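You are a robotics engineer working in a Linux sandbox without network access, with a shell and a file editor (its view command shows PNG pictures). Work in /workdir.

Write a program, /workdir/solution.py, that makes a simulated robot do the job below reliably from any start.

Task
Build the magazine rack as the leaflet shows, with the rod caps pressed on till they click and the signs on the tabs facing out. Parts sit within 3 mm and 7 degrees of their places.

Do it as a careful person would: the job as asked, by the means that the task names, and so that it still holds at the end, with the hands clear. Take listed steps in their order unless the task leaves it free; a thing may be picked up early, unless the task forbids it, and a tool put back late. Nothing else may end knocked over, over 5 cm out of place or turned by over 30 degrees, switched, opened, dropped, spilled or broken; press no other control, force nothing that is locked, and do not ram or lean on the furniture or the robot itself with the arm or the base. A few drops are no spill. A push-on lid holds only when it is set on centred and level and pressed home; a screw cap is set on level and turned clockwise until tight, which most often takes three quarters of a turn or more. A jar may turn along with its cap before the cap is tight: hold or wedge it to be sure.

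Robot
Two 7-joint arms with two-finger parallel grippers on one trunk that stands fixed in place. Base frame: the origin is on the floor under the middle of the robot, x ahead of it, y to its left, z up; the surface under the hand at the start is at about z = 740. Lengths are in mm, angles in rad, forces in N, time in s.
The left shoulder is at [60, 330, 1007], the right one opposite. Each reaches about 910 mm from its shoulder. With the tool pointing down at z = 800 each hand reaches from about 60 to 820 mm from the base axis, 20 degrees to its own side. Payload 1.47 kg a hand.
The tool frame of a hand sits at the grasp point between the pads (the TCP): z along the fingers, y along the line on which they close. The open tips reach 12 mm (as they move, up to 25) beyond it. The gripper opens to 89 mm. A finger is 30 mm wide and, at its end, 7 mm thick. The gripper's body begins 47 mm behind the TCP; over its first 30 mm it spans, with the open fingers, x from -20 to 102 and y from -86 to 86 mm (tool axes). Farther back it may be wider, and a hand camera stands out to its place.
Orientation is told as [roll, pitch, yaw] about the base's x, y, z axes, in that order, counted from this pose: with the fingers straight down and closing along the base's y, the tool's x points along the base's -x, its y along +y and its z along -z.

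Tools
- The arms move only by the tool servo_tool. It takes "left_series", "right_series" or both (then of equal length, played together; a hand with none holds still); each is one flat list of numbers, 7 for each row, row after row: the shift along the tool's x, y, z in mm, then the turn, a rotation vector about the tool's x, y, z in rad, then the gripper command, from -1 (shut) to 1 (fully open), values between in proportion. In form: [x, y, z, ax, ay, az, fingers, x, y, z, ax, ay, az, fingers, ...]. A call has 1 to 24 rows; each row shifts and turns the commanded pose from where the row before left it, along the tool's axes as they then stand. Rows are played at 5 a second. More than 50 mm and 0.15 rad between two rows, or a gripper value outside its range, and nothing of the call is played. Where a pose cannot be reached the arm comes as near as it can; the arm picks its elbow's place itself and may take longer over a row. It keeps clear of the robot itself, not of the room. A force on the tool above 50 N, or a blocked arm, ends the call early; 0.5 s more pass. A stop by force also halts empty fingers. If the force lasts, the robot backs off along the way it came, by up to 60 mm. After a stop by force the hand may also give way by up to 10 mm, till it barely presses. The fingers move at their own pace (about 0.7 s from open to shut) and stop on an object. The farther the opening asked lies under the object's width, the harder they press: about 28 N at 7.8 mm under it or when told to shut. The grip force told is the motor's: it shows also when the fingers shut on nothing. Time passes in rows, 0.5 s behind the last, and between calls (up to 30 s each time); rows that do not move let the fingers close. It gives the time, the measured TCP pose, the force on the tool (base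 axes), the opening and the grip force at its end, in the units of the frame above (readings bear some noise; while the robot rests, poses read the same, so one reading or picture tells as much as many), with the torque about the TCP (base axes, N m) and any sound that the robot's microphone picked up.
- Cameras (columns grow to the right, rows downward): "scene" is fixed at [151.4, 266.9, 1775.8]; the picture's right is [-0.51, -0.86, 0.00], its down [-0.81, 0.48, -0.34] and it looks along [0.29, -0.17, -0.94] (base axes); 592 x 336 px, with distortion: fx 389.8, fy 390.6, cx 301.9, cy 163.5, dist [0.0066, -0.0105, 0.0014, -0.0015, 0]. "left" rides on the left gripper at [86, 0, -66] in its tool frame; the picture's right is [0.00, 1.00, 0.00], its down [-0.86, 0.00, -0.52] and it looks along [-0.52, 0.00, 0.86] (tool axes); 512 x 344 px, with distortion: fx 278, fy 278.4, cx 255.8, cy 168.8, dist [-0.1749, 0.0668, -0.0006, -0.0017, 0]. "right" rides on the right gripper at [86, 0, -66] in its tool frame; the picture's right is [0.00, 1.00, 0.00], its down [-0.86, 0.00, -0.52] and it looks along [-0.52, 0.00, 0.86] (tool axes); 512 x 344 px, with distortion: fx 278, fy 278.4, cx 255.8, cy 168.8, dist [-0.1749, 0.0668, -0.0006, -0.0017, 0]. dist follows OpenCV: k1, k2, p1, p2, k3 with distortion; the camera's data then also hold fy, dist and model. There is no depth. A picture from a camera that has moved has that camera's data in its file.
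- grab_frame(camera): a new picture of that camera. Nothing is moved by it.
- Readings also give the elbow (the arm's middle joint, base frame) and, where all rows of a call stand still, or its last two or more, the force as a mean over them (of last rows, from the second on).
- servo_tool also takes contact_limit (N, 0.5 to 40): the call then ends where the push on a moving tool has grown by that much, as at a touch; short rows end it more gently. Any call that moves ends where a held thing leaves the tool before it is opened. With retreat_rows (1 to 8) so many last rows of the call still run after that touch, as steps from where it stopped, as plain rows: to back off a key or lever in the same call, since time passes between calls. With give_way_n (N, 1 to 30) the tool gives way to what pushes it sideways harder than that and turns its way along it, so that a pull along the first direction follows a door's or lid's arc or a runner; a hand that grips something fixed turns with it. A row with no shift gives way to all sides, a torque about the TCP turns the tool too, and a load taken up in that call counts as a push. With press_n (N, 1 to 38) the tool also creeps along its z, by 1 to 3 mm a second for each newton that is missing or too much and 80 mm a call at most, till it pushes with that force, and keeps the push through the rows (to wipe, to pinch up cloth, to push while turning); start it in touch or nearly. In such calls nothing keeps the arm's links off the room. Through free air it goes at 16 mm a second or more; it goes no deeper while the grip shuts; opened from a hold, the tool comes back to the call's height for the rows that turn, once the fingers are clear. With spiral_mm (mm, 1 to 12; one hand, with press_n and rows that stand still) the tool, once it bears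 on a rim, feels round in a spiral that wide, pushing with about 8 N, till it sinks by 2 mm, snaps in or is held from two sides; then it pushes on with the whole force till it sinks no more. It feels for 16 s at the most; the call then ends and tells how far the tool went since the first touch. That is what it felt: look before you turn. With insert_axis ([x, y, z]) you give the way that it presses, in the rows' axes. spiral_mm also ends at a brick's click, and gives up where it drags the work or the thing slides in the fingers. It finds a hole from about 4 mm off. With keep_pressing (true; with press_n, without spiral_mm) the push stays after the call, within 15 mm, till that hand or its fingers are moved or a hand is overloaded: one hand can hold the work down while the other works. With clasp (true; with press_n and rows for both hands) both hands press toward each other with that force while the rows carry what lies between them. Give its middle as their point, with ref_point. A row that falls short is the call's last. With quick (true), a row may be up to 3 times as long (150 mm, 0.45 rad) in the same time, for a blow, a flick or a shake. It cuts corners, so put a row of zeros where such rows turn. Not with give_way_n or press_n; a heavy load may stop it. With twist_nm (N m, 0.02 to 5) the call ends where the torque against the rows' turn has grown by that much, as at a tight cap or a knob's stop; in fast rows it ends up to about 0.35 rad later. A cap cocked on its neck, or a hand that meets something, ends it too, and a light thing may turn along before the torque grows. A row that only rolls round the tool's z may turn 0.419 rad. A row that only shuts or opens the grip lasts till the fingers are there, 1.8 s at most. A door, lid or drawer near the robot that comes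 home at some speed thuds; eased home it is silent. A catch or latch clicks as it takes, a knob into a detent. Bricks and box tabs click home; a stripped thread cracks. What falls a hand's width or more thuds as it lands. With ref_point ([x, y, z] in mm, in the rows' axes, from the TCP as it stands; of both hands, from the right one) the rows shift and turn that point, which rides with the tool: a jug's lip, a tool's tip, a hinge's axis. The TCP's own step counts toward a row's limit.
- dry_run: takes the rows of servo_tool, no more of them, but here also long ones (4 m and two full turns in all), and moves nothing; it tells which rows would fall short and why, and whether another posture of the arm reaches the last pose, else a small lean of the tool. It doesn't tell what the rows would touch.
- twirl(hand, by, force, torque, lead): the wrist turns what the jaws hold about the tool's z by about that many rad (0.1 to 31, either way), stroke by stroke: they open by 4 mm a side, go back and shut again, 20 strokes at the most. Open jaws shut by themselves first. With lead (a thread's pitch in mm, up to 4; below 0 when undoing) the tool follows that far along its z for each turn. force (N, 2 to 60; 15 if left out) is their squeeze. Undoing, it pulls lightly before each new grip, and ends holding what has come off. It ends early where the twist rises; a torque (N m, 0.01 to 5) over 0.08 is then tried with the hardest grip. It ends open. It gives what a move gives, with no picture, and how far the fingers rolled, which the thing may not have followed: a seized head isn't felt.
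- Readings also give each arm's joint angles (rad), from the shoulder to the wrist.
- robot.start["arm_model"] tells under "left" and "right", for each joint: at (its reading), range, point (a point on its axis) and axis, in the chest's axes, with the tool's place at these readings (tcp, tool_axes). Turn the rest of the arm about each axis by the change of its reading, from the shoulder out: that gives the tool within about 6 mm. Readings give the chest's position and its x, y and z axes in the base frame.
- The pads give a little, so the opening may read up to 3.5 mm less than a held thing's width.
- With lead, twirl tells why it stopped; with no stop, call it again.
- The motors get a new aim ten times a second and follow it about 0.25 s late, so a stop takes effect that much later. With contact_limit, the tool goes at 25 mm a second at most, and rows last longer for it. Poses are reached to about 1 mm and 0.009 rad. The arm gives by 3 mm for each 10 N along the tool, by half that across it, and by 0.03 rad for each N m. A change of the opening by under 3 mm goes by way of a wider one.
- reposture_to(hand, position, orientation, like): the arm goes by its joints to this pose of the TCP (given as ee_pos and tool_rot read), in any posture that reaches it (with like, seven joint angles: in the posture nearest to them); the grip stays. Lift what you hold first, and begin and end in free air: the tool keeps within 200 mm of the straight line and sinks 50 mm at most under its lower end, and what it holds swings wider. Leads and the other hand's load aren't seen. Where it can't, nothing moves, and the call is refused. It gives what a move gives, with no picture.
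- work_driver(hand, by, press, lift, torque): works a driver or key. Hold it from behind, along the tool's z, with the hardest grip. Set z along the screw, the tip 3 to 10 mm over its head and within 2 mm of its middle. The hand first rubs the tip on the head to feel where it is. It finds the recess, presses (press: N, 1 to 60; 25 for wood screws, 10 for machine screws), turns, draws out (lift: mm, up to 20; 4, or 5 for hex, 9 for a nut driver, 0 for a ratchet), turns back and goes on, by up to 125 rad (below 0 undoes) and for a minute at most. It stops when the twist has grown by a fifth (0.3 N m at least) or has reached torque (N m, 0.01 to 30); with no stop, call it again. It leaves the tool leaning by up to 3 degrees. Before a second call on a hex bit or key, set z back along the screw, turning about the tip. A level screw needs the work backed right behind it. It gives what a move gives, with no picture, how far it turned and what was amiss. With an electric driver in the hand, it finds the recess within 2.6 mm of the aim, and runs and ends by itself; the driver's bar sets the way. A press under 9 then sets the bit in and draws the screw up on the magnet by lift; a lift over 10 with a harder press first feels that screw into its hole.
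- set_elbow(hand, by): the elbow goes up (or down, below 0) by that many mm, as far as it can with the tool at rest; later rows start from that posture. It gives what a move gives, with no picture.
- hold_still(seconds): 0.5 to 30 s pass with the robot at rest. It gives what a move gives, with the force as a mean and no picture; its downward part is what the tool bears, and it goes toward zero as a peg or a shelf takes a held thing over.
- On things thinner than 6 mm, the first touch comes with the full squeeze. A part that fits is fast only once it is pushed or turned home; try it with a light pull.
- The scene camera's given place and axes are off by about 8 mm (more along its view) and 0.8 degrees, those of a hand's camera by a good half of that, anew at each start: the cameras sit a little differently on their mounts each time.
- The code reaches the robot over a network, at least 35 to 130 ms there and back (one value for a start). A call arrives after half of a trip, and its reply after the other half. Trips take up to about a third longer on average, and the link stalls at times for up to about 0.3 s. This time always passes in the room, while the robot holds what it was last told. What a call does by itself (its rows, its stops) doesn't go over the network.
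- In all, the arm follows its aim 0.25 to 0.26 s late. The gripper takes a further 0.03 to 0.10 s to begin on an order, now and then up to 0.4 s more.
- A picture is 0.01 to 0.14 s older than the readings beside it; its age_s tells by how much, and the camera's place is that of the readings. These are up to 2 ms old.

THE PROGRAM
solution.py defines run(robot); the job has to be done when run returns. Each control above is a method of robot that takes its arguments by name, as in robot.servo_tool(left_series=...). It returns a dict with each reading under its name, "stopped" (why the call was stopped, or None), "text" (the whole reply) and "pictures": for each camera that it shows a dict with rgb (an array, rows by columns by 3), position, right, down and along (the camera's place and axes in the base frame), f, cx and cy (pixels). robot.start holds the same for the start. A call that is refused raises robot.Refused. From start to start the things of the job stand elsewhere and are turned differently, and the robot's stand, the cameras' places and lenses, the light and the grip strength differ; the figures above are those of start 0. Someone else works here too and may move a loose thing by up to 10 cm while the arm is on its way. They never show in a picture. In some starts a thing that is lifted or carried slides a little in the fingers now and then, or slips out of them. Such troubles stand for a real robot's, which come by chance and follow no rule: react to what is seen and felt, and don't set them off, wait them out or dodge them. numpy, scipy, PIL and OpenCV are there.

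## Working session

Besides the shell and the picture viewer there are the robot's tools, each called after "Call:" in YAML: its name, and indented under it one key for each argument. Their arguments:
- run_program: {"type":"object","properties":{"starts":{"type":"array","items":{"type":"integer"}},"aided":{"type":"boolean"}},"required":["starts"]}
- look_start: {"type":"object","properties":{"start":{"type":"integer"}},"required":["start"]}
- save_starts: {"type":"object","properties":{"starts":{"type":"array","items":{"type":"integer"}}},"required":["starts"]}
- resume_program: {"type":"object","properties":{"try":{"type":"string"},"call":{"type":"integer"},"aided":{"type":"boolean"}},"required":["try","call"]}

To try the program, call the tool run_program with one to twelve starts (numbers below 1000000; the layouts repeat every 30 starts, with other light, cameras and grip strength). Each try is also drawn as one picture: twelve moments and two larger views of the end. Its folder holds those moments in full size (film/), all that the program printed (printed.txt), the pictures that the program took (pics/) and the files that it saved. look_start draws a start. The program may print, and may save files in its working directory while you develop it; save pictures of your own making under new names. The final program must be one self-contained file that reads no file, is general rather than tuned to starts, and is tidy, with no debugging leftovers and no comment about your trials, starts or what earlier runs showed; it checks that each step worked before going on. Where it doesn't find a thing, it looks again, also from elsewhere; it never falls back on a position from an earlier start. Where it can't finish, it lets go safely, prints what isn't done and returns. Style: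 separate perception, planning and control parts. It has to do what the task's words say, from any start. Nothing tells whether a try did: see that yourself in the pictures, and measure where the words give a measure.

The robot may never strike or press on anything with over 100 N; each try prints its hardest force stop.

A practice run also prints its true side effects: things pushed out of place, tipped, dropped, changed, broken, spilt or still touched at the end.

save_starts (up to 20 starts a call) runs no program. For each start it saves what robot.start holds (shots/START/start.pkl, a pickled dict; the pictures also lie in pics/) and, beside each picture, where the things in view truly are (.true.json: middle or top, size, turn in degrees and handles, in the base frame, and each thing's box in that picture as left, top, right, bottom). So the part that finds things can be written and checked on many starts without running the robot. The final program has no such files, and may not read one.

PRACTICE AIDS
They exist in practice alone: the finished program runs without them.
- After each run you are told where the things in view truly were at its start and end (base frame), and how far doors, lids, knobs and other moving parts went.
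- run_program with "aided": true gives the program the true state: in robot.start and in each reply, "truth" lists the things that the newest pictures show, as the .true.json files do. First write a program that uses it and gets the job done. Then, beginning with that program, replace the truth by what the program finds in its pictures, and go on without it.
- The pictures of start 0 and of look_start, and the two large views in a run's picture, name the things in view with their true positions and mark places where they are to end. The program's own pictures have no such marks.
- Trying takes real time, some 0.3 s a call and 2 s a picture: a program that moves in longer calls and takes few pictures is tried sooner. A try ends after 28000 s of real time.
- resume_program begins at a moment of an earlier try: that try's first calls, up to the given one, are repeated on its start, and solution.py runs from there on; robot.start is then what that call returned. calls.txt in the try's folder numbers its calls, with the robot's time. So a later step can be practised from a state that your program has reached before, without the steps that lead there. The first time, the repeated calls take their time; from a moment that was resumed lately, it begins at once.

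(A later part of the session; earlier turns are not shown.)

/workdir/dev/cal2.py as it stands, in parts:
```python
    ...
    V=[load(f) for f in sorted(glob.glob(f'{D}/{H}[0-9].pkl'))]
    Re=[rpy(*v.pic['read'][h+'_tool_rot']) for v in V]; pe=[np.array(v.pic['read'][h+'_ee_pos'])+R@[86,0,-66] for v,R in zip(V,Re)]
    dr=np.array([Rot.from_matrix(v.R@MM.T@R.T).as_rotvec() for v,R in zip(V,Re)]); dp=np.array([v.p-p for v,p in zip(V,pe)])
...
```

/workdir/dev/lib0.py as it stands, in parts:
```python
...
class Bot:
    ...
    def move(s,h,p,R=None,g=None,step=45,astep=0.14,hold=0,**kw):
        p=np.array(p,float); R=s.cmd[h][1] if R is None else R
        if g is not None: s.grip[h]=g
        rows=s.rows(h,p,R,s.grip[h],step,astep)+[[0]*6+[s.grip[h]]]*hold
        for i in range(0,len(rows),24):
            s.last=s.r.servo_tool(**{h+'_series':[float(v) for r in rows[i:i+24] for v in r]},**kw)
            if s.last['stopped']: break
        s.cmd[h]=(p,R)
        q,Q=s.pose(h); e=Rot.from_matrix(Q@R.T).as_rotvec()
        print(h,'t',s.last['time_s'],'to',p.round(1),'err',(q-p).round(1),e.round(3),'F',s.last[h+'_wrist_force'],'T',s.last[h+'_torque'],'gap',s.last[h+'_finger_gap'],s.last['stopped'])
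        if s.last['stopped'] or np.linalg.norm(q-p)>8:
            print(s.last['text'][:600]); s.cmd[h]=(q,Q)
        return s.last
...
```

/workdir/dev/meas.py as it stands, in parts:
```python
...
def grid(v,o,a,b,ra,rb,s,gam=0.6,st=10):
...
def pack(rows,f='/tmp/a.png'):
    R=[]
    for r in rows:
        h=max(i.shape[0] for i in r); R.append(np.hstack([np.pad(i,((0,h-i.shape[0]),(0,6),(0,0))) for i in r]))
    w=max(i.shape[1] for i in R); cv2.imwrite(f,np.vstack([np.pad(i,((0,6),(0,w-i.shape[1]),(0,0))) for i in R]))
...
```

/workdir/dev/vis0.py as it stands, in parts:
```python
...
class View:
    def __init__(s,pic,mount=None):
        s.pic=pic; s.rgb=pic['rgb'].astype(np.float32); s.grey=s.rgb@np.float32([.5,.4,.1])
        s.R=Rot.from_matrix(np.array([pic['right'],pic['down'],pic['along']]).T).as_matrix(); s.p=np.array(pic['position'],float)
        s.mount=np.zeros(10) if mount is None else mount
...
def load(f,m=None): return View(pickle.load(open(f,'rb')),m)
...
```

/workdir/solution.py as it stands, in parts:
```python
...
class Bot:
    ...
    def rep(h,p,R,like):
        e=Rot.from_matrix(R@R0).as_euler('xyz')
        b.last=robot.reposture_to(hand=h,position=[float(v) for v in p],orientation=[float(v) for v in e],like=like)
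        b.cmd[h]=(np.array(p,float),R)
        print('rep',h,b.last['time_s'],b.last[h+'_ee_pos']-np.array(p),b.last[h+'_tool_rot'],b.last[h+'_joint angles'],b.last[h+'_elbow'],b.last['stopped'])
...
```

View /tmp/a.png

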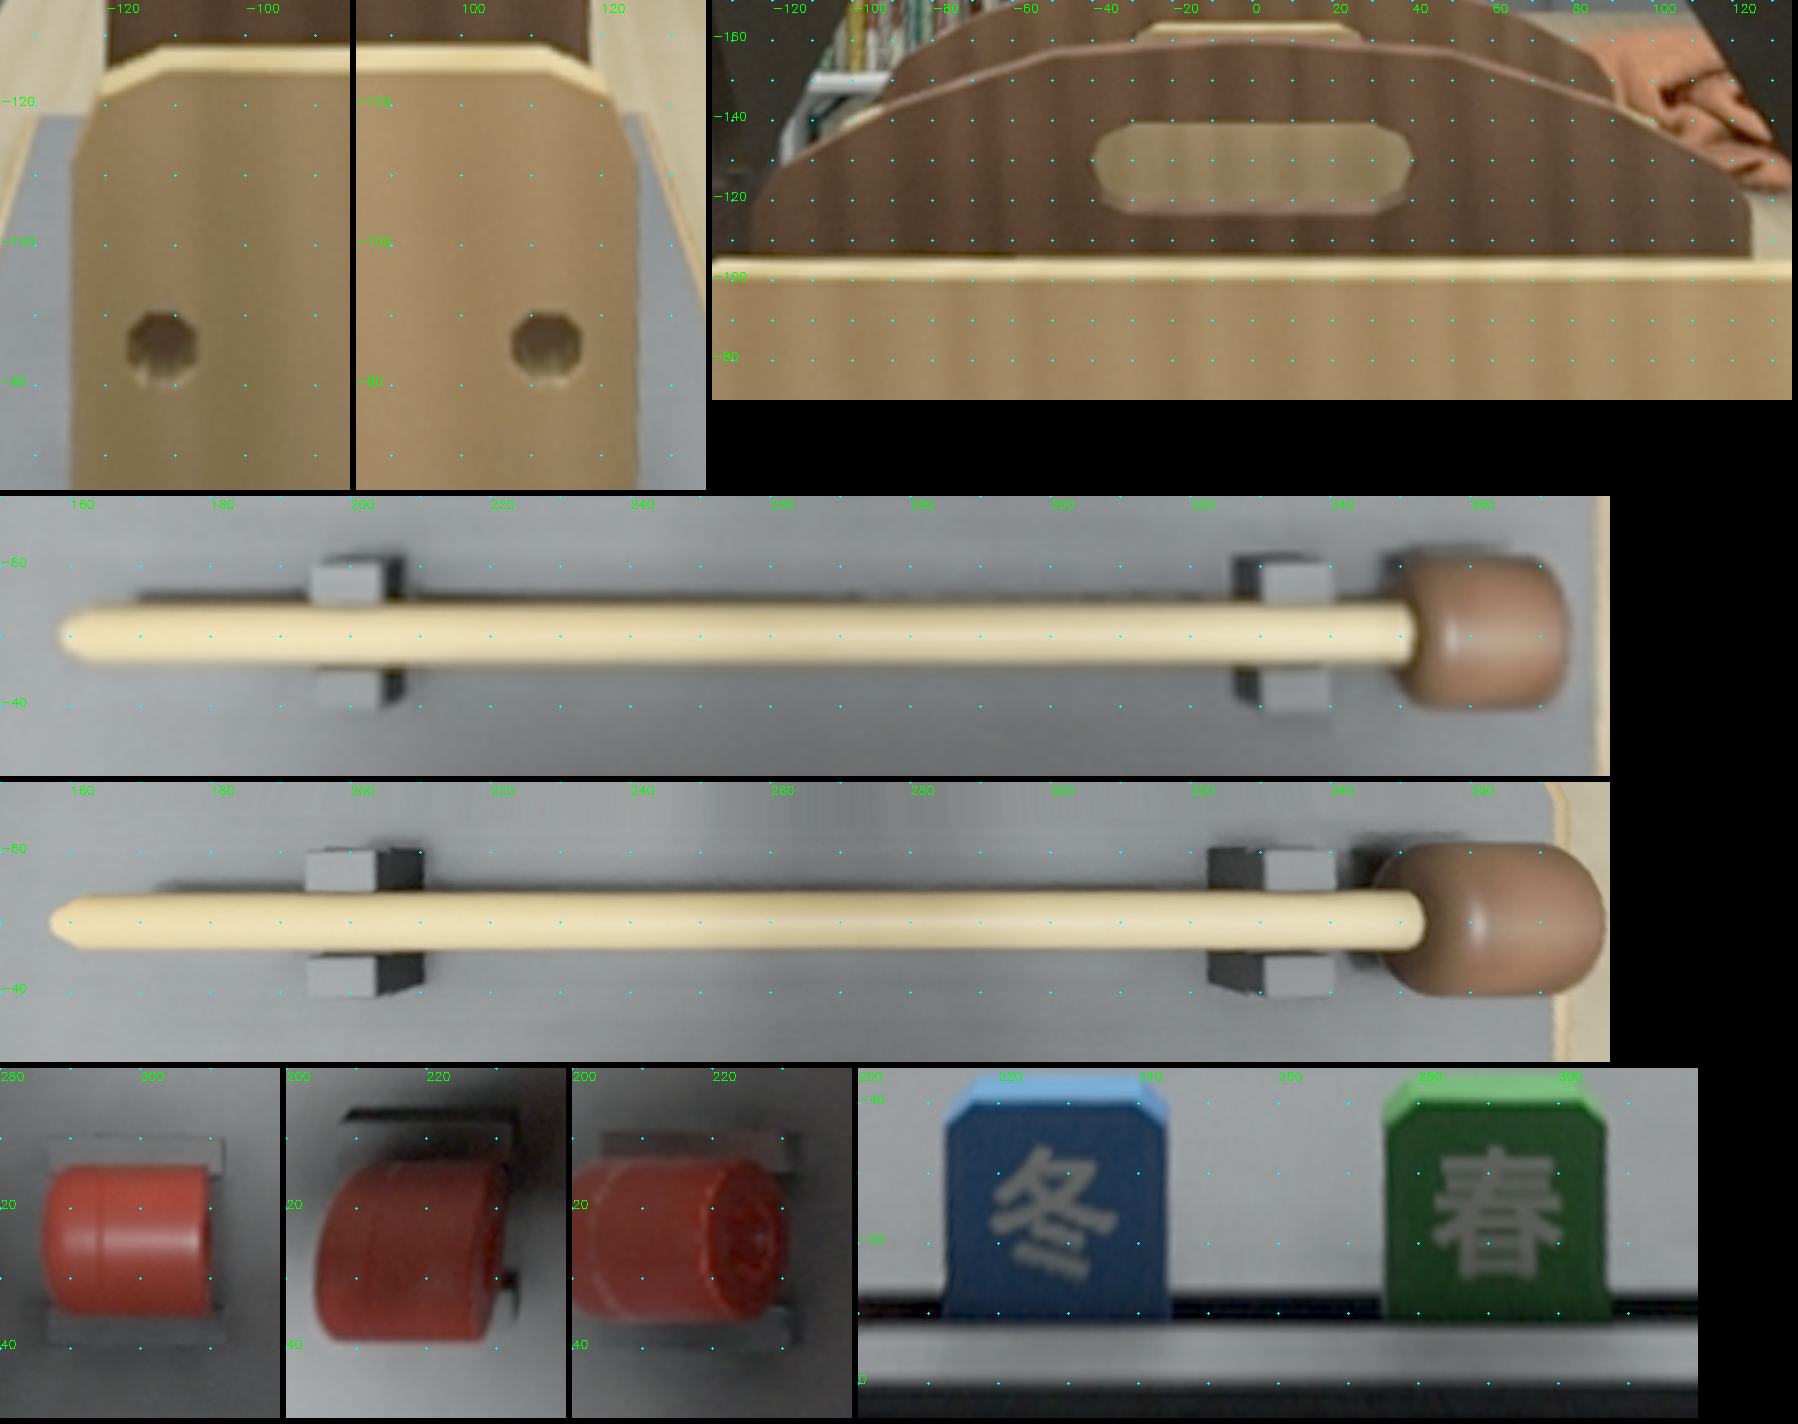

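```bash
cd /workdir; python3 - <<'E'
import sys;sys.path.insert(0,'dev')
import io,contextlib
with contextlib.redirect_stdout(io.StringIO()):
    from meas import *
rows=[]
for n in ('L0','G0','G-0.3','G-0.6','G-0.8','G-1'):
    v=load(f'{D}/{n}.pkl',np.r_[-1.25,-1.58,-7.15,7.03,-10.83,-3.38,0,0,0,0])
    v.p=np.array([86.3,0,-66.]);v.R=MM
    rows.append(grid(v,[15,0,0],[0,1,0],[0,0,-1],(-10,85),(-30,60),6,0.35))
pack([rows[:3],rows[3:]])
E
```

```text
(no output)
```

View /tmp/a.png

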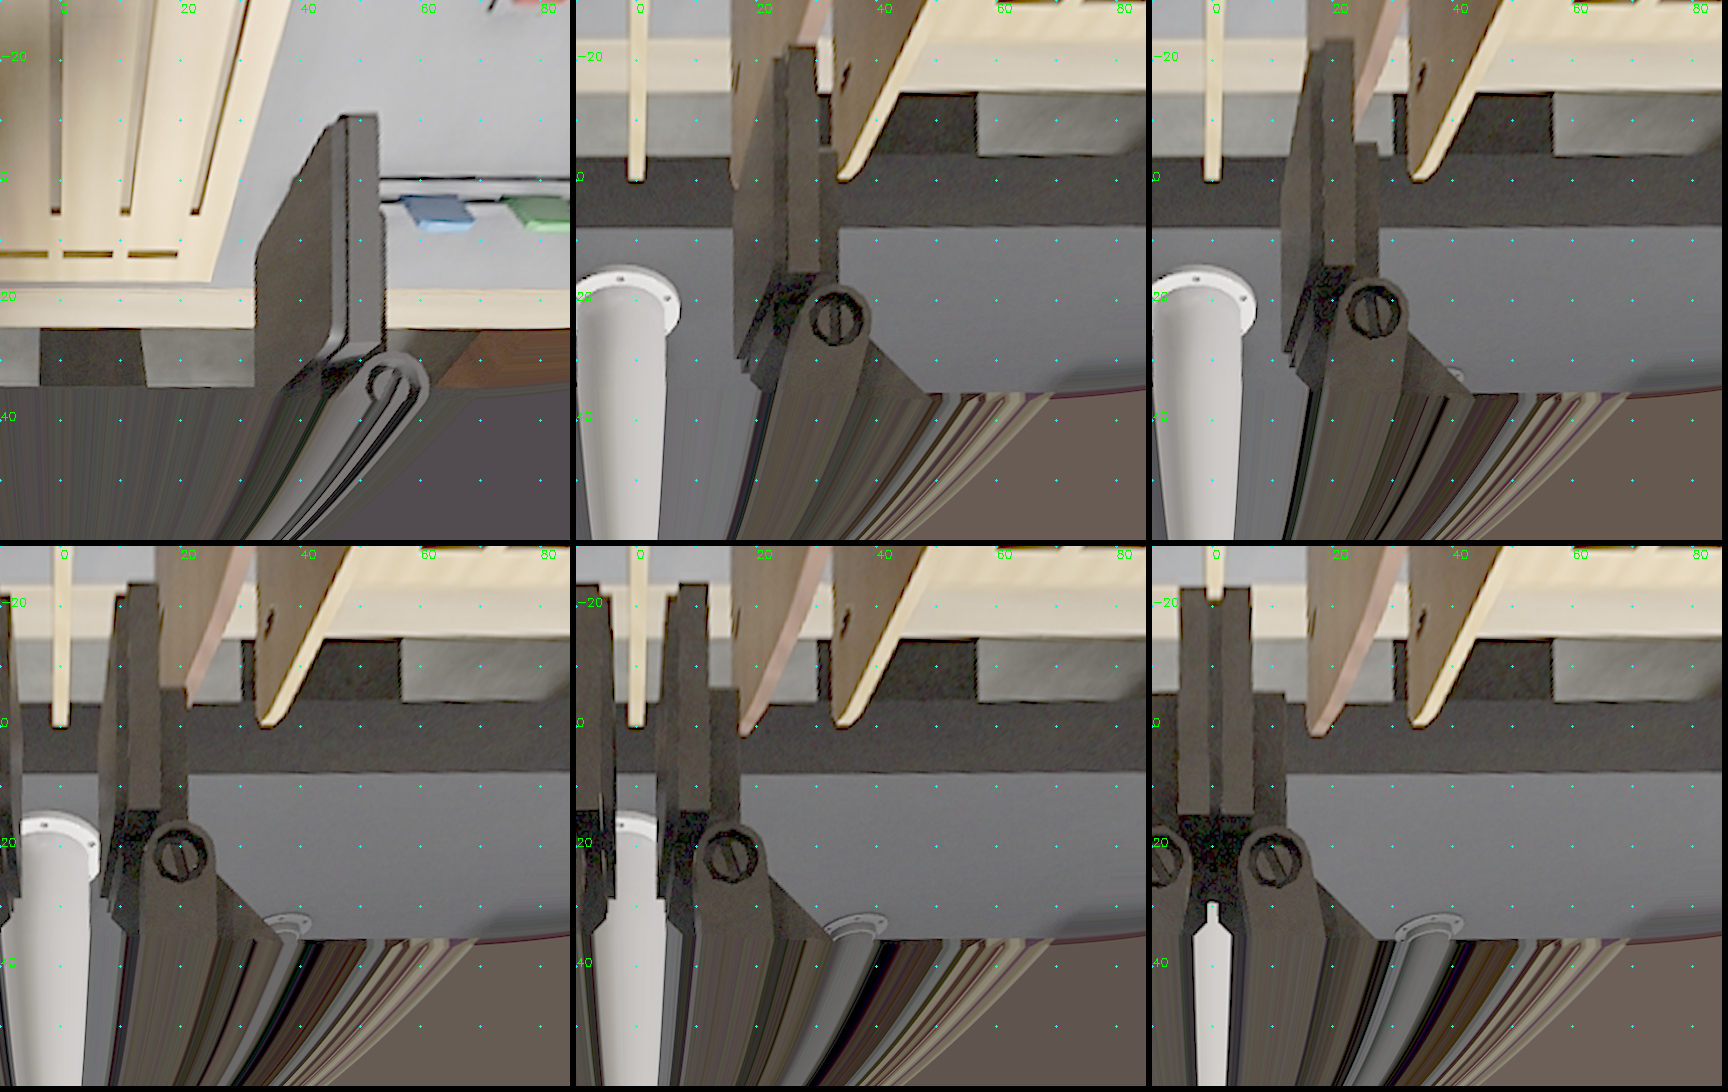

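```bash
cd /workdir; mkdir -p src; cat > src/1_head.py <<'E'
"""Builds the magazine rack of the leaflet: dividers, end boards, tie rods, rod caps and season tabs.

Lengths are in mm and forces in N; angles are in degrees unless they are rotation vectors.
The rack's frame lies in the middle of the base's top face: x along the slots, away from the tabs,
y to the left, z up.
"""
from typing import Callable, NamedTuple

import cv2
import numpy as np
from scipy import ndimage
from scipy.spatial import ConvexHull
from scipy.spatial.transform import Rotation


class Trouble(Exception):
    """A step could not be done."""


# ---------------------------------------------------------------------------------------------
# Geometry
# ---------------------------------------------------------------------------------------------

def rotation(rotvec):
    return cv2.Rodrigues(np.asarray(rotvec, float))[0]


def rotvec_of(matrix):
    return Rotation.from_matrix(matrix).as_rotvec()


def unit(vectors):
    return vectors / np.maximum(np.linalg.norm(vectors, axis=-1, keepdims=True), 1e-9)


class Pose:
    """A place with its axes. `a @ b` chains poses, `a @ points` carries points along."""

    def __init__(self, p=(0, 0, 0), axes=np.eye(3)):
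        self.p = np.array(p, float)
        self.axes = np.array(axes, float)

    def __matmul__(self, other):
        if isinstance(other, Pose):
            return Pose(self @ other.p, self.axes @ other.axes)
        return np.asarray(other, float) @ self.axes.T + self.p

    def inv(self):
        return Pose(-self.p @ self.axes, self.axes.T)

    def shifted(self, shift):
        """Moved along the axes of the outer frame."""
        return Pose(self.p + shift, self.axes)

    def nudged(self, step):
        """Moved by a shift and a rotation vector in its own axes."""
        return self @ Pose(step[:3], rotation(step[3:6]))

    def step_to(self, other):
        """The shift and rotation vector, in its own axes, that lead to the other pose."""
        between = self.inv() @ other
        return np.r_[between.p, rotvec_of(between.axes)]

    @property
    def yaw(self):
        return np.degrees(np.arctan2(-self.axes[0, 1], self.axes[1, 1]))


def at(x=0.0, y=0.0, z=0.0, roll=0.0, pitch=0.0, yaw=0.0):
    return Pose((x, y, z), Rotation.from_euler("xyz", (roll, pitch, yaw), degrees=True).as_matrix())


def grid(xs=(0,), ys=(0,), zs=(0,)):
    return np.stack(np.meshgrid(xs, ys, zs, indexing="ij"), -1).reshape(-1, 3).astype(float)


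def span(reach, step):
    count = int(round(reach / step))
    return step * np.arange(-count, count + 1)


FINGERS_DOWN = Pose(axes=np.diag([-1.0, 1.0, -1.0]))
CAMERA_MOUNT = Pose((86.3, 0, -66), np.array([[0, 1, 0], [-0.85574, 0, -0.5174], [-0.5174, 0, 0.85574]]).T)
FULL_GAP = 89.0
TABLE_Z = 740.0


def tip_reach(gap):
    """How far the finger tips stand out beyond the TCP at this opening."""
    return np.interp(gap, (0, 30, 45, 65, FULL_GAP), (23.3, 23.5, 22.2, 18.5, 11.5))


E
cat > src/2_kit.py <<'E'
# ---------------------------------------------------------------------------------------------
# The kit and its leaflet
# ---------------------------------------------------------------------------------------------

MAT_Z = TABLE_Z + 9                # top of the project board
BASE_SIZE = (300.0, 210.0, 20.0)
SLOT_PITCH = 42.0
SLOT_X, SLOT_SIZE = 12.0, (251.2, 7.2)
TAB_SLOT_X, TAB_SLOT_SIZE = -134.1, (5.0, 33.2)
SLOT_DEPTH = 14.0
TAB_SLOT_DEPTH = 14.0


class Plate(NamedTuple):
    """A flat part. Its frame lies in the middle of its lower edge: x along it, y across, z up."""
    name: str
    thickness: float
    half_outline: tuple            # (x, z) from the lower corner round to the middle of the top

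    @property
    def length(self):
        return 2 * self.half_outline[0][0]

    @property
    def height(self):
        return self.half_outline[-1][1]

    @property
    def outline(self):
        return [*self.half_outline, *((-x, z) for x, z in self.half_outline[-2::-1])]


DIVIDER = Plate("divider", 6.0, ((125, 0), (125, 111), (121, 121), (111, 125), (0, 125)))
END_BOARD = Plate("end board", 6.0, ((125, 0), (125, 118), (120, 127), (97, 141), (50, 156), (0, 160)))
TAB = Plate("tab", 4.0, ((16, 0), (16, 36), (12, 40), (0, 40)))
HOLE_X, HOLE_Z = 112.0, 85.0       # the rod holes in a board's frame

# Round parts as (y, radius) along their axis. A rod's frame lies under its head, y toward its tip;
# a cap's lies in its mouth, y toward its closed end.
ROD_LENGTH = 190.0
ROD_SHAFT = ((0, 4), (ROD_LENGTH - 4, 4), (ROD_LENGTH, 1.6))
ROD_HEAD = ((-20, 8), (-19, 10), (-17, 11), (-3, 11), (-1, 10), (0, 8))
CAP_BODY = ((0, 10), (1, 11), (18, 11), (21, 10), (22, 8))
CAP_BORE_DEPTH = 15.0

# The leaflet's steps; slots count from the middle one to the left.
DIVIDER_SLOTS = (1, 0, -1)
END_BOARD_SLOTS = (2, -2)
TABS_FROM_LEFT = ("green", "pink", "yellow", "blue")


E
cat > src/3_vision.py <<'E'
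# ---------------------------------------------------------------------------------------------
# Perception: cameras and the fitting of outlines
# ---------------------------------------------------------------------------------------------

BRIGHT = np.float32([0.5, 0.4, 0.1])


class Camera:
    """A hand camera, with what is known of the errors in its given place."""

    def __init__(self):
        self.mount_error = np.zeros(6)
        self.offsets = []

    def note_offset(self, given_tool, read_tool):
        self.offsets.append(np.r_[given_tool.p - read_tool.p, rotvec_of(given_tool.axes @ read_tool.axes.T)])

    def tool_pose(self, given_tool):
        offset = np.median(self.offsets, axis=0)
        return Pose(given_tool.p - offset[:3], rotation(-offset[3:]) @ given_tool.axes)


class View:
    """One picture of a hand camera."""

    def __init__(self, picture, camera, read_tool, gap):
        self.rgb = picture["rgb"].astype(np.float32)
        self.focal = np.array([picture["f"], picture.get("fy", picture["f"])])
        self.centre = np.array([picture["cx"], picture["cy"]])
        self.distortion = picture.get("dist", np.zeros(5))
        axes = np.array([picture["right"], picture["down"], picture["along"]]).T
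        self.given_tool = Pose(picture["position"], rotation(rotvec_of(axes))) @ CAMERA_MOUNT.inv()
        self.camera = camera
        camera.note_offset(self.given_tool, read_tool)
        self.update()
        self.free = self._free_of_fingers(gap)
        self._slopes = {}

    def update(self):
        self.tool = self.camera.tool_pose(self.given_tool)
        self.pose = (self.tool @ CAMERA_MOUNT).nudged(self.camera.mount_error)

    def _free_of_fingers(self, gap):
        covered = np.ones(self.rgb.shape[:2], np.uint8)
        covered[5:-5, 5:-5] = 0
        tip = tip_reach(gap)
        for sections in (((0, 0, 8), (17, 0, 9)), ((17, 0, 13), (40, -1, 14)), ((36, -1, 18), (62, -gap / 6, 34))):
            corners = np.array([(x, gap / 2 + y, tip - back) for back, *ys in sections for y in ys for x in (-16, 17)])
            for side in (1, -1):
                pixels = self.project(self.tool @ (corners * (1, side, 1)))
                cv2.fillConvexPoly(covered, cv2.convexHull(np.round(pixels).astype(np.int32)), 1)
        return 1 - cv2.dilate(covered, np.ones((5, 5), np.uint8))

    def project(self, points, pose=None):
        """Pixels of points in the base frame."""
        local = (pose or self.pose).inv() @ points
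        depth = np.maximum(local[..., 2], 1e-3)
        x, y = np.clip(local[..., 0] / depth, -2, 2), np.clip(local[..., 1] / depth, -2, 2)
        k1, k2, p1, p2, k3 = self.distortion
        r2 = x * x + y * y
        gain = 1 + r2 * (k1 + r2 * (k2 + r2 * k3))
        u = x * gain + 2 * p1 * x * y + p2 * (r2 + 2 * x * x)
        v = y * gain + 2 * p2 * x * y + p1 * (r2 + 2 * y * y)
        return np.stack([u, v], -1) * self.focal + self.centre

    @staticmethod
    def sample(image, pixels, how=cv2.INTER_LINEAR):
        flat = pixels.reshape(-1, 2).astype(np.float32)
        table = np.resize(flat, (-(-len(flat) // 256), 256, 2))
        values = cv2.remap(image, table, None, how, borderMode=cv2.BORDER_REPLICATE)
        return values.reshape(-1, *image.shape[2:])[:len(flat)].reshape(*pixels.shape[:-1], *image.shape[2:])

    def shows(self, pixels):
        return self.sample(self.free, pixels, cv2.INTER_NEAREST) > 0

    def colours(self, points):
        """The colours at those of the points that are in view."""
        pixels = self.project(points)
        return self.sample(self.rgb, pixels)[self.shows(pixels)]

    def from_above(self, plane, xs, ys):
        """The picture as it falls on a plane's grid (rows along x), and where it is valid."""
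        pixels = self.project(plane @ grid(xs, ys)).reshape(len(xs), len(ys), 2)
        return self.sample(self.rgb, pixels), self.shows(pixels)

    def layers(self, tint):
        return self.rgb if tint is None else (self.rgb @ np.float32(tint))[..., None]

    def slopes(self, tint):
        """Change per pixel to the right and downward, as a share of the brightness there."""
        key = None if tint is None else tuple(tint)
        if key not in self._slopes:
            smooth = cv2.GaussianBlur(self.layers(tint), (0, 0), 0.8).reshape(*self.free.shape, -1)
            level = cv2.GaussianBlur(self.rgb @ BRIGHT, (0, 0), 2)[..., None] + 15
            self._slopes[key] = [np.gradient(smooth, axis=axis) / level for axis in (1, 0)]
        return self._slopes[key]


class Outline(NamedTuple):
    """Short pieces of edge: where they lie, which way they run and which way is outside."""
    points: np.ndarray
    along: np.ndarray
    outward: np.ndarray

    def placed(self, pose):
        return Outline(pose @ self.points, self.along @ pose.axes.T, self.outward @ pose.axes.T)

    def only(self, keep):
        return Outline(*(part[keep] for part in self))

    def seen_in(self, view):
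        """Pixels, directions and outward normals in a picture."""
        pixels = view.project(self.points)
        along = unit(view.project(self.points + 0.5 * self.along) - pixels)
        normal = along[:, ::-1] * (1, -1)
        outside = ((view.project(self.points + 0.5 * self.outward) - pixels) * normal).sum(1)
        return pixels, along, normal * np.where(outside < 0, -1, 1)[:, None]


def joined(outlines):
    return Outline(*(np.concatenate(parts) for parts in zip(*outlines)))


def edge(a, b, outward, step):
    a, b = np.array(a, float), np.array(b, float)
    count = max(1, int(round(np.linalg.norm(b - a) / step)))
    share = (np.arange(count)[:, None] + 0.5) / count
    return Outline(a + share * (b - a), np.tile(unit(b - a), (count, 1)), np.tile(outward, (count, 1)).astype(float))


def silhouette(vertices, eye, step):
    """The outline of a convex body as seen from a point."""
    middle = vertices.mean(0)
    forward = unit(middle - eye)
    across = np.linalg.svd(forward[None])[2][1:]
    rays = vertices - eye
    ring = vertices[ConvexHull(rays @ across.T / np.maximum(rays @ forward, 1)[:, None]).vertices]
    pieces = []
    for a, b in zip(ring, np.roll(ring, -1, 0)):
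        outward = unit(np.cross(b - a, a - eye))
        pieces.append(edge(a, b, outward * np.sign(outward @ (a - middle)), step))
    return joined(pieces)


class Shape(NamedTuple):
    """How a thing looks: its outline for an eye in its frame, and a tint that is stronger inside it."""
    outline: Callable
    tint: object = None

    def placed(self, pose, view):
        return self.outline(pose.inv() @ view.pose.p).placed(pose)


class Found(NamedTuple):
    pose: Pose
    quality: float


def edge_strength(view, shape, pose, shifts):
    """How well the outline lies on edges of the picture, for each of many shifts of the pose."""
    outline = shape.placed(pose, view)
    _, along, normal = outline.seen_in(view)
    pixels = view.project(outline.points + shifts[:, None])
    right, down = (view.sample(slope, pixels).reshape(*pixels.shape[:2], -1) for slope in view.slopes(shape.tint))
    across = right * normal[:, :1] + down * normal[:, 1:]
    lengthwise = np.linalg.norm(right * along[:, :1] + down * along[:, 1:], axis=-1)
    across = np.linalg.norm(across, axis=-1) if shape.tint is None else -across[..., 0]
    strength = np.maximum(across - lengthwise, 0)
    shown = view.shows(pixels)
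    return (shown * strength / (strength + 0.06)).sum(1) / np.maximum(shown.sum(1), 0.5 * shown.shape[1])


def search(views, shape, poses, shifts):
    """For each shift (in the poses' own axes), the best of the poses; the best fitting come first."""
    scores = np.array([np.mean([edge_strength(view, shape, pose, shifts @ pose.axes.T) for view in views], axis=0)
                       for pose in poses])
    best = scores.max(0)
    for index in np.argsort(-best):
        yield Found(poses[scores[:, index].argmax()] @ Pose(shifts[index]), best[index])


def nearby_edges(view, outline, tint, reach):
    """The edges of a picture within so many pixels of an outline: pixels, normals, found, in view."""
    pixels, along, normal = outline.seen_in(view)
    offsets = span(reach + 2, 0.5)
    line = pixels[:, None] + normal[:, None] * offsets[:, None]
    strip = np.stack([line + side * along[:, None] for side in (-1, 0, 1)])
    colours = view.sample(view.rgb, strip, cv2.INTER_CUBIC).mean(0)
    slope = 2 * ndimage.gaussian_filter1d(colours, 1.2, axis=1, order=1, mode="nearest")
    slope = np.linalg.norm(slope, axis=-1) / 1.7 if tint is None else -slope @ np.float32(tint)
    before, here, after = slope[:, 3:-5], slope[:, 4:-4], slope[:, 5:-3]
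    peaks = np.where((here >= before) & (here > after), here, 0)
    pick = np.arange(len(pixels)), np.argmax(peaks * np.exp(-0.5 * (offsets[4:-4] / reach) ** 2), axis=1)
    bend = np.minimum(before[pick] - 2 * here[pick] + after[pick], -1e-6)
    offset = offsets[4:-4][pick[1]] + 0.25 * np.clip((before[pick] - after[pick]) / bend, -2, 2)
    shown = view.shows(pixels)
    found = shown & (peaks[pick] > 1.5 + 0.02 * (colours @ BRIGHT).mean(1))
    return pixels + normal * offset[:, None], normal, found, shown


def solve(misses, start, slack, softness):
    """Robust least squares on misses in pixels, with each unknown held near 0 by its slack."""
    values = start.copy()
    base = misses(values)
    if len(base) < 4:
        return values
    nudges = np.minimum(slack, 1) * 1e-2
    slopes = np.stack([(misses(values + step) - base) / size for step, size in zip(np.diag(nudges), nudges)], 1)
    trust = min(1.0, 60 / len(base)) / 0.25 ** 2
    for _ in range(8):
        miss = base + slopes @ (values - start)
        weighted = slopes.T * (trust / (1 + (miss / softness) ** 2))
        values = values - np.linalg.solve(weighted @ slopes + np.diag(slack ** -2.0),
                                          weighted @ miss + values / slack ** 2)
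    return values


def fit(views, shape, guess, slack, reaches=(4, 2.5, 1.5)):
    """Lays a shape on the pictures' edges. The slack is how far off the guess may be (mm and degrees)."""
    slack = np.r_[slack[:3], np.radians(slack[3:]), 0.2] + 1e-4
    values = np.zeros(7)
    for reach in reaches:
        pose = guess.nudged(values)
        outlines = [shape.outline(pose.inv() @ view.pose.p) for view in views]
        edges = [nearby_edges(view, outline.placed(pose), shape.tint, reach) for view, outline in zip(views, outlines)]

        def misses(trial):
            moved = guess.nudged(trial)
            return np.concatenate([((view.project(moved @ outline.points) - pixels) * normal).sum(1)[found] + trial[6]
                                   for view, outline, (pixels, normal, found, _) in zip(views, outlines, edges)])

        values = solve(misses, values, slack, softness=reach / 4)
    expected = sum(max(shown.sum(), 0.4 * len(shown)) for *_, shown in edges)
    return Found(guess.nudged(values), np.sum(np.abs(misses(values)) < 0.7) / expected)


E
cat > src/4_things.py <<'E'
# ---------------------------------------------------------------------------------------------
# Perception: the base and the calibration of the cameras on it
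# ---------------------------------------------------------------------------------------------

def slot_rectangles():
    """(x, y, length, width) of the base's slots."""
    return ([(SLOT_X, k * SLOT_PITCH, *SLOT_SIZE) for k in range(-2, 3)]
            + [(TAB_SLOT_X, (k - 1.5) * SLOT_PITCH, *TAB_SLOT_SIZE) for k in range(4)])


def rectangle_outline(x, y, length, width, sense, step):
    pieces = []
    for side in (-1, 1):
        dx, dy = length / 2 - 2, width / 2 - 2
        pieces.append(edge((x - dx, y + side * width / 2, 0), (x + dx, y + side * width / 2, 0),
                           (0, side * sense, 0), step[0]))
        pieces.append(edge((x + side * length / 2, y - dy, 0), (x + side * length / 2, y + dy, 0),
                           (side * sense, 0, 0), step[1]))
    return joined(pieces)


BASE_RIM = rectangle_outline(0, 0, *BASE_SIZE[:2], 1, (12, 8))
BASE_OUTLINE = joined([BASE_RIM, *(rectangle_outline(*slot, -1, (16, 5)) for slot in slot_rectangles())])
BASE_SHAPE = Shape(lambda eye: BASE_OUTLINE, BRIGHT)


def relief(grey, valid):
    """Brightness against that of the surroundings, so that shadows count for little."""
    level = np.log(np.maximum(grey, 0) + 10).astype(np.float32)
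    weight = valid.astype(np.float32)
    around = cv2.GaussianBlur(level * weight, (0, 0), 4) / (cv2.GaussianBlur(weight, (0, 0), 4) + 1e-6)
    return np.clip(cv2.GaussianBlur(level, (0, 0), 0.7) - around, -0.3, 0.3) * weight


def base_pattern(yaw, cell):
    """The base as it looks from above when turned so."""
    steps = span(184, cell / 2)
    x, y, _ = (at(yaw=yaw).inv() @ grid(steps, steps)).T
    grey = np.where((np.abs(x) < BASE_SIZE[0] / 2) & (np.abs(y) < BASE_SIZE[1] / 2), 170.0, 80.0)
    for slot_x, slot_y, length, width in slot_rectangles():
        grey[(np.abs(x - slot_x) < length / 2) & (np.abs(y - slot_y) < width / 2)] = 60
    grey = cv2.GaussianBlur(grey.reshape(len(steps), -1), (0, 0), 0.8)[::2, ::2]
    return relief(grey, np.ones_like(grey))


def find_base(view, height=MAT_Z + BASE_SIZE[2]):
    """Searches a whole picture for the base."""
    cell = 2.0
    xs, ys = view.pose.p[0] + span(420, cell), view.pose.p[1] + span(560, cell)
    colours, valid = view.from_above(at(z=height), xs, ys)
    picture = relief(colours @ BRIGHT, valid)
    best = Found(Pose(), -np.inf)
    for yaw in span(45, 1.5):
        pattern = base_pattern(yaw, cell)
        match = cv2.matchTemplate(picture, pattern, cv2.TM_CCORR)
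        row, column = np.array(np.unravel_index(match.argmax(), match.shape)) + len(pattern) // 2
        if match.max() > best.quality:
            best = Found(at(xs[row], ys[column], height, yaw=yaw), match.max())
    return fit([view], BASE_SHAPE, best.pose, (5, 5, 8, 0.5, 0.5, 2))


def calibrate(views, rack):
    """Finds the cameras' mounting errors and the base's pose from pictures of the base from several sides."""
    cameras = list(dict.fromkeys(view.camera for view in views))
    on_rim = (np.arange(len(BASE_OUTLINE.points)) < len(BASE_RIM.points)).astype(int)
    level = at(*rack.p, yaw=rack.yaw)
    slack = np.r_[20, 20, 10, 5e-4, 5e-4, 0.05, np.tile([6, 6, 6, 0.01, 0.01, 0.01, 0.4, 0.4], len(cameras))]
    values = np.r_[np.zeros(6), *(np.r_[camera.mount_error, 0, 0] for camera in cameras)]

    def share_of(trial, camera):
        return trial[6:].reshape(-1, 8)[cameras.index(camera)]

    def apply():
        for camera in cameras:
            camera.mount_error = share_of(values, camera)[:6]
        for view in views:
            view.update()

    def misses(trial):
        points = level.nudged(trial) @ BASE_OUTLINE.points
        result = []
        for view, (pixels, normal, found, _) in zip(views, edges):
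            own = share_of(trial, view.camera)
            projected = view.project(points, (view.tool @ CAMERA_MOUNT).nudged(own))
            result.append((((projected - pixels) * normal).sum(1) + own[6 + on_rim])[found])
        return np.concatenate(result)

    apply()
    rough = [next(search([view], BASE_SHAPE, [rack], grid(span(14, 1), span(14, 1)))).pose for view in views]
    poses = [fit([view], BASE_SHAPE, pose, (5, 5, 8, 1, 1, 1)).pose for view, pose in zip(views, rough)]
    for reach in (2.5, 2.5, 2, 1.5):
        edges = [nearby_edges(view, BASE_OUTLINE.placed(pose), BRIGHT, reach) for view, pose in zip(views, poses)]
        for softness in (3, 1, 0.3):
            values = solve(misses, values, slack, softness, worth=150 * len(views))
        apply()
        poses = [level.nudged(values)] * len(views)
    shown = sum(shown.sum() for *_, shown in edges)
    return Found(poses[0], np.sum(np.abs(misses(values)) < 0.7) / max(shown, 1))


# ---------------------------------------------------------------------------------------------
# Perception: boards
# ---------------------------------------------------------------------------------------------

def plate_vertices(plate):
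    return np.array([(x, side * plate.thickness / 2, z) for x, z in plate.outline for side in (-1, 1)], float)


def top_edge_shape(plate):
    """The narrow upper face of a standing board, which shows even among other boards."""
    top = plate.outline[2:-2]
    half = plate.thickness / 2
    pieces = [edge((a[0], side * half, a[1]), (b[0], side * half, b[1]), (0, side, 0), 8)
              for a, b in zip(top, top[1:]) for side in (-1, 1)]
    outline = joined(pieces)
    return Shape(lambda eye: outline, BRIGHT)


def face_shape(plate, step):
    """The face of a flat part that is turned toward the eye."""
    def outline(eye):
        y = np.sign(eye[1]) * plate.thickness / 2
        corners = plate.outline
        return joined([edge((a[0], y, a[1]), (b[0], y, b[1]), unit(np.array([b[1] - a[1], 0, a[0] - b[0]])), step)
                       for a, b in zip(corners, corners[1:] + corners[:1])])
    return Shape(outline)


E
python3 - <<'E'
import re
s=open('/workdir/src/3_vision.py').read()
s=s.replace("def solve(misses, start, slack, softness):\n    \"\"\"Robust least squares on misses in pixels, with each unknown held near 0 by its slack.\"\"\"","def solve(misses, start, slack, softness, worth=60):\n    \"\"\"Robust least squares on misses in pixels, with each unknown held near 0 by its slack.\n\n    Neighbouring misses err alike, so together they count as no more than `worth` measurements.\n    \"\"\"").replace("min(1.0, 60 / len(base))","min(1.0, worth / len(base))")
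open('/workdir/src/3_vision.py','w').write(s)
E
cat > dev/off.py <<'E'
# offline helpers
import glob,pickle,sys,time,os
exec(''.join(open(f).read() for f in sorted(glob.glob('/workdir/src/[1-9]*.py'))))
np.set_printoptions(precision=2,suppress=True,linewidth=200)
def P6(p): return np.r_[p.p,Rotation.from_matrix(p.axes).as_euler('xyz',degrees=True)].round(2)
def oldview(f,cam,h):
    p=pickle.load(open(f,'rb'));r=p['read']
    return View(p,cam,at(*r[h+'_ee_pos'],*np.degrees(r[h+'_tool_rot']))@FINGERS_DOWN,r[h+'_finger_gap'])
def draw(v,items=(),s=2,gam=.7,crop=None,label=''):
    im=(255*(np.clip(v.rgb,0,255)/255)**gam).astype(np.uint8)[...,::-1].copy(); im[v.free==0,0]=90
    im=cv2.resize(im,None,fx=s,fy=s,interpolation=cv2.INTER_CUBIC);allp=[]
    for k,(sh,po) in enumerate(items):
        px=v.project(sh.placed(po,v).points);allp.append(px)
        for u in ((px+.5)*s-.5): cv2.circle(im,(int(u[0]*16),int(u[1]*16)),12,[(0,255,0),(255,255,0),(255,0,255)][k%3],-1,cv2.LINE_AA,4)
    if crop and allp:
        a=np.concatenate(allp);lo=np.maximum(a.min(0)-crop,0)*s;hi=(a.max(0)+crop)*s; im=im[int(lo[1]):int(hi[1]),int(lo[0]):int(hi[0])].copy()
    if im.size==0: im=np.zeros((20,20,3),np.uint8)
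    cv2.putText(im,str(label),(2,12),0,.45,(0,255,255))
    return im
def pack(ims,cols,f='/tmp/a.png'):
    R=[]
    for k in range(0,len(ims),cols):
        r=ims[k:k+cols];h=max(i.shape[0] for i in r); R.append(np.hstack([np.pad(i,((0,h-i.shape[0]),(0,4),(0,0))) for i in r]))
    w=max(i.shape[1] for i in R); cv2.imwrite(f,np.vstack([np.pad(i,((0,4),(0,w-i.shape[1]),(0,0))) for i in R]))
E
cat > dev/t1.py <<'E'
exec(open('dev/off.py').read())
import json
for s in range(0,30,3):
    d=pickle.load(open(f'shots/{s}/start.pkl','rb'));h='left'
    v=View(d['pictures'][h],Camera(),at(*d[h+'_ee_pos'],*np.degrees(d[h+'_tool_rot']))@FINGERS_DOWN,89)
    t=time.time();f=find_base(v)
    tr=[t['centre'] for t in json.load(open(f'shots/{s}/pics/000_scene.true.json'))['things'] if 'project' in t['name']]
    print(s,P6(f.pose),round(f.quality,2),tr,round(time.time()-t,1))
D='runs/007_start3'
cl,cr=Camera(),Camera()
V=[oldview(f'{D}/L{i}.pkl',cl,'left') for i in (0,1,3,5,7)]+[oldview(f'{D}/R{i}.pkl',cr,'right') for i in (0,1,3,5)]
f=find_base(V[0]);t=time.time();g=calibrate(V,f.pose);print(P6(f.pose),P6(g.pose),g.quality,cl.mount_error*[1,1,1,1e3,1e3,1e3],cr.mount_error*[1,1,1,1e3,1e3,1e3],time.time()-t)
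E
python3 dev/t1.py
```

```text
0 [469.41 161.   765.71  -0.05  -0.23  -0.19] 1.0 [[465.0, 160.0, 754.0]] 1.4
3 [472.27  65.1  763.19   0.44  -0.52   0.03] 1.0 [[465.0, 60.0, 754.0]] 1.2
6 [424.08 160.01 761.58  -0.05  -0.44  -0.28] 1.0 [[415.0, 160.0, 754.0]] 1.2
9 [469.56  57.97 762.56  -0.08   0.04   0.25] 0.96 [[465.0, 60.0, 754.0]] 1.2
12 [461.5    8.16 766.5   -0.09  -0.14   0.25] 0.97 [[465.0, 10.0, 754.0]] 1.3
15 [465.01  58.06 764.93  -0.15   0.32   0.13] 0.93 [[465.0, 60.0, 754.0]] 1.3
18 [416.14 108.77 771.72  -0.07  -0.48  -0.2 ] 0.93 [[415.0, 110.0, 754.0]] 1.3
21 [415.46 111.68 770.98  -0.23   0.16   0.47] 1.0 [[415.0, 110.0, 754.0]] 1.1
24 [470.59 108.22 764.5    0.56  -0.11  -0.  ] 0.74 [[415.0, 110.0, 754.0]] 1.2
27 [456.99 611.3  758.64  -0.08   0.39  -0.15] 0.14 [[515.0, 160.0, 754.0]] 1.6
[459.58  55.31 762.34  -0.59   0.56  -0.08] [464.76  60.14 769.21  -0.     0.02   0.03] 0.982663223902619 [-1.76 -1.22 -7.11  7.82 -9.65 -2.87] [ 3.5   1.14  7.48 -0.71  0.92  5.35] 0.7684054374694824
```

```bash
cd /workdir; cat > src/6_control.py <<'E'
# ---------------------------------------------------------------------------------------------
# Control: the hands
# ---------------------------------------------------------------------------------------------

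class Link:
    """The robot, with its newest readings."""

    def __init__(self, robot):
        self.robot = robot
        self.readings = dict(robot.start)

    def call(self, tool, **arguments):
        try:
            reply = getattr(self.robot, tool)(**arguments)
        except self.robot.Refused as refusal:
            raise Trouble(f"the robot refused {tool}: {refusal}") from refusal
        self.readings.update(reply)
        return reply


class Hand:
    """One arm with its gripper and camera."""

    MAX_ROWS = 24

    def __init__(self, link, side):
        self.link, self.side = link, side
        self.camera = Camera()
        self.aim = self.pose
        self.opening = FULL_GAP

    def reading(self, name):
        return self.link.readings[f"{self.side}_{name}"]

    @property
    def pose(self):
        return at(*self.reading("ee_pos"), *np.degrees(self.reading("tool_rot"))) @ FINGERS_DOWN

    @property
    def gap(self):
        return self.reading("finger_gap")

    def look(self):
        picture = self.link.call("grab_frame", camera=self.side)["pictures"][self.side]
        return View(picture, self.camera, self.pose, self.gap)

    def _play(self, stations, **options):
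        """Runs through poses, one to a row. Gives the last reply."""
        grip = 2 * self.opening / FULL_GAP - 1
        for first in range(0, len(stations), self.MAX_ROWS):
            series = []
            for station in stations[first:first + self.MAX_ROWS]:
                series += [*map(float, self.aim.step_to(station)), float(grip)]
                self.aim = station
            reply = self.link.call("servo_tool", **{f"{self.side}_series": series}, **options)
            if reply["stopped"] or np.linalg.norm(self.pose.p - self.aim.p) > 10:
                self.aim = self.pose
                return dict(reply, stopped=reply["stopped"] or "out of reach")
        return reply

    def _stations(self, waypoints, step):
        stations, start = [], self.aim
        for waypoint in waypoints:
            way = start.step_to(waypoint)
            count = max(1, int(np.ceil(max(np.linalg.norm(way[:3]) / step,
                                           np.linalg.norm(way[3:]) / min(0.14, step / 150)))))
            stations += [start.nudged(way * (k + 1) / count) for k in range(count)]
            start = waypoint
        return stations

    def go(self, *waypoints, step=40, rest=1):
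        """Moves through free air in straight lines, by `step` mm a row."""
        stopped = self._play(self._stations(waypoints, step) + [waypoints[-1]] * rest)["stopped"]
        if stopped:
            raise Trouble(f"the {self.side} hand did not get through: {stopped}")

    def feel(self, *waypoints, limit, step):
        """Moves until the push on the hand has grown by the limit. Tells whether it met something."""
        return bool(self._play(self._stations(waypoints, step), contact_limit=limit)["stopped"])

    def trim(self, target, point=(0, 0, 0), within=0.25, tries=4):
        """Corrects the joints' friction until a point that rides with the tool is where the target has it."""
        for attempt in range(tries):
            miss = target @ point - self.pose @ point
            askew = rotvec_of(target.axes @ self.pose.axes.T)
            if np.linalg.norm(miss) < within and np.linalg.norm(askew) < 0.006:
                break
            gain = 1.0 if attempt == 0 else 0.7
            turned = rotation(gain * askew * (np.linalg.norm(askew) > 0.003)) @ self.aim.axes
            self.go(Pose(self.aim @ point + gain * miss - turned @ point, turned), rest=0)
        self.aim = target

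    def open_to(self, opening):
        self.opening = opening
        self._play([self.aim] * 2)

    def swing_to(self, target):
        """Goes to a pose by the joints and takes a posture with the elbow up."""
        angles = Rotation.from_matrix(target.axes @ FINGERS_DOWN.axes).as_euler("xyz")
        reply = self.link.call("reposture_to", hand=self.side, position=target.p.tolist(),
                               orientation=angles.tolist(), like=upright_posture(self.side, target))
        self.aim = self.pose
        if reply["stopped"]:
            raise Trouble(f"the {self.side} arm was stopped: {reply['stopped']}")


E
cat > src/5_plan.py <<'E'
# ---------------------------------------------------------------------------------------------
# Planning: poses of the tool
# ---------------------------------------------------------------------------------------------

SHOULDERS = {"left": np.array([60.0, 330.0]), "right": np.array([60.0, -330.0])}
CAMERA_DIP = 58.8                  # how far the camera looks below the level when the fingers point down


def tool_at(place, yaw, lean=0.0):
    """Fingers down, with the camera looking toward the yaw; a lean swings both that way."""
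    return at(*place, pitch=-lean, yaw=yaw) @ FINGERS_DOWN


def viewpoint(target, distance, yaw, dip):
    """The tool's pose from which its camera looks at a point."""
    axes = (tool_at((0, 0, 0), yaw, CAMERA_DIP - dip) @ CAMERA_MOUNT).axes
    return Pose(np.array(target) - distance * axes[:, 2], axes) @ CAMERA_MOUNT.inv()


def upright_posture(side, tool):
    """Rough joint angles for a pose, with the elbow over the line from the shoulder to the hand."""
    dx, dy = tool.p[:2] - SHOULDERS[side]
    azimuth = np.arctan2(dy, dx)
    wrist = (2 * np.pi + np.pi * 0 - np.radians(tool.yaw) + (azimuth if side == "right" else -azimuth)) % (2 * np.pi) - np.pi
    if side == "left":
        wrist = (np.radians(tool.yaw) - azimuth) % (2 * np.pi) - np.pi
    return [float(azimuth if side == "right" else -azimuth), 0.0, 0.0, 2.0, 0.0, 1.1, float(wrist)]


E
cat > dev/hook.py <<'E'


# ===== development hooks =====
import pickle as _pk, sys as _sys
np.set_printoptions(precision=2, suppress=True, linewidth=200)
def P6(p): return np.r_[p.p, Rotation.from_matrix(p.axes).as_euler('xyz', degrees=True)].round(2)
_LOG = []
class _Spy:
    def __init__(s, r):
        s._r = r; s.start = r.start; s.Refused = r.Refused; _LOG.append(('start', {}, r.start)); s.f = open('trace.txt', 'w')
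    def __getattr__(s, n):
        def call(**k):
            try: rep = getattr(s._r, n)(**k)
            except s.Refused as e:
                _LOG.append((n, k, str(e))); print(len(_LOG) - 1, n, 'REFUSED', e, file=s.f, flush=True); raise
            _LOG.append((n, k, rep))
            hs = [h for h in ('left', 'right') if h + '_series' in k or k.get('hand') == h]
            o = {a: b for a, b in k.items() if 'series' not in a and a not in ('position', 'orientation', 'like', 'hand')}
            line = f"{len(_LOG)-1} {n[:5]} {o or ''}"
            for h in hs:
                if h + '_ee_pos' in rep:
                    line += f" t{rep['time_s']} {h[0]} n{len(k.get(h+'_series',[]))//7} {rep[h+'_ee_pos']} {np.degrees(rep[h+'_tool_rot']).round(1)} F{rep[h+'_wrist_force']} T{rep[h+'_torque']} g{rep[h+'_finger_gap']} e{rep[h+'_elbow'][2]:.0f}"
            ex = [l for l in rep.get('text', '').split('\n') if not l.startswith(('left_', 'right_', 'chest', 'time_s', 'taken', 'left joints', 'right joints'))]
            print(line, *ex, file=s.f, flush=True)
            return rep
        return call
def note(*a):
    print(f'[{len(_LOG)-1}]', *a, file=_NOTES, flush=True)
_NOTES = open('notes.txt', 'w') if 'OFFLINE' not in globals() else _sys.stdout
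_run = run
def run(robot):
    try: _run(_Spy(robot))
    finally: _pk.dump(_LOG, open('log.pk', 'wb'))
E
cat > dev/ex4.py <<'E'
def run(robot):
    link=Link(robot); L=Hand(link,'left'); R=Hand(link,'right')
    R.swing_to(tool_at((400,-400,1080),120))
    L.swing_to(viewpoint((450,130,770),430,180,80))
    L.go(L.aim)
    v=L.look(); f=find_base(v); rack=f.pose; note('base',P6(rack),f.quality)
    V=[v]
    for t,d,y,dip in (((50,-70,0),300,180,55),((-50,50,0),270,180,85),((0,0,0),330,270,85),((0,30,0),330,235,55),((0,-30,0),330,115,70)):
        L.go(rack@viewpoint(t,d,y,dip),rest=2); V.append(L.look())
    f=calibrate(V,rack); rack=f.pose; note('cal',P6(rack),f.quality,L.camera.mount_error*[1,1,1,1e3,1e3,1e3])
    L.go(rack@tool_at((0,100,300),180))
    for y in (210,320):
        L.go(rack@viewpoint((0,y,110),270,180,80),rest=2); L.look()
    for t,d,y,dip in (((0,0,0),330,170,85),((50,-50,0),300,130,60),((-50,0,0),300,90,85),((0,0,0),330,90,45)):
        R.go(rack@viewpoint(t,d,y,dip),rest=2); V.append(R.look())
    f=calibrate(V,rack); rack=f.pose; note('cal',P6(rack),f.quality,L.camera.mount_error*[1,1,1,1e3,1e3,1e3],R.camera.mount_error*[1,1,1,1e3,1e3,1e3])
    R.go(rack@viewpoint((12,42,60),310,90,30))
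    L.opening=22
    L.go(rack@tool_at((0,163,200),180),rest=2); L.look()
    L.go(rack@tool_at((0,163,145),180)); L.trim(L.aim)
    note(L.feel(rack@tool_at((0,163,110),180),limit=5,step=4))
    L.open_to(0)
    L.go(rack@tool_at((0,163,160),180),step=15)
    L.go(rack@tool_at((12,42,160),180),step=30,rest=2)
    L.look(); v=R.look()
    held=Pose((0,0,130),FINGERS_DOWN.axes)@at(yaw=180)
    f=fit([v],face_shape(DIVIDER,6),L.pose@held,(3,.5,3,.3,2,.3)); note('held',P6((L.pose@held).inv()@f.pose),f.quality)
    g=fit([v],BASE_SHAPE,rack,(2,2,.2,0,0,1)); note('rack',P6(rack.inv()@g.pose),g.quality)
    held=L.pose.inv()@f.pose
    def tool(x,y,z,pitch=0): return rack@at(12+x,42+y,z,pitch=pitch)@held.inv()
    L.go(tool(0,0,4),step=10)
    for k in range(5):
        note('miss',P6(tool(0,0,4).inv()@L.pose)); L.trim(tool(0,0,4),held.p,tries=1)
    note('miss',P6(tool(0,0,4).inv()@L.pose))
    R.look()
    t=L.feel(tool(0,0,-18),limit=3,step=1); note(t,P6(rack.inv()@L.pose@held))
    L.go(L.aim,rest=3); note(P6(rack.inv()@L.pose@held))
    R.look(); L.look()
E
cat > build.sh <<'E'
#!/bin/bash
# build.sh [experiment]  -> solution.py with dev hooks
if [ -n "$1" ]; then cat src/[1-8]*.py "$1" dev/hook.py > solution.py; else cat src/[1-9]*.py dev/hook.py > solution.py; fi
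python3 -m py_compile solution.py
E
chmod +x build.sh; ./build.sh dev/ex4.py
```

```text
(no output)
```

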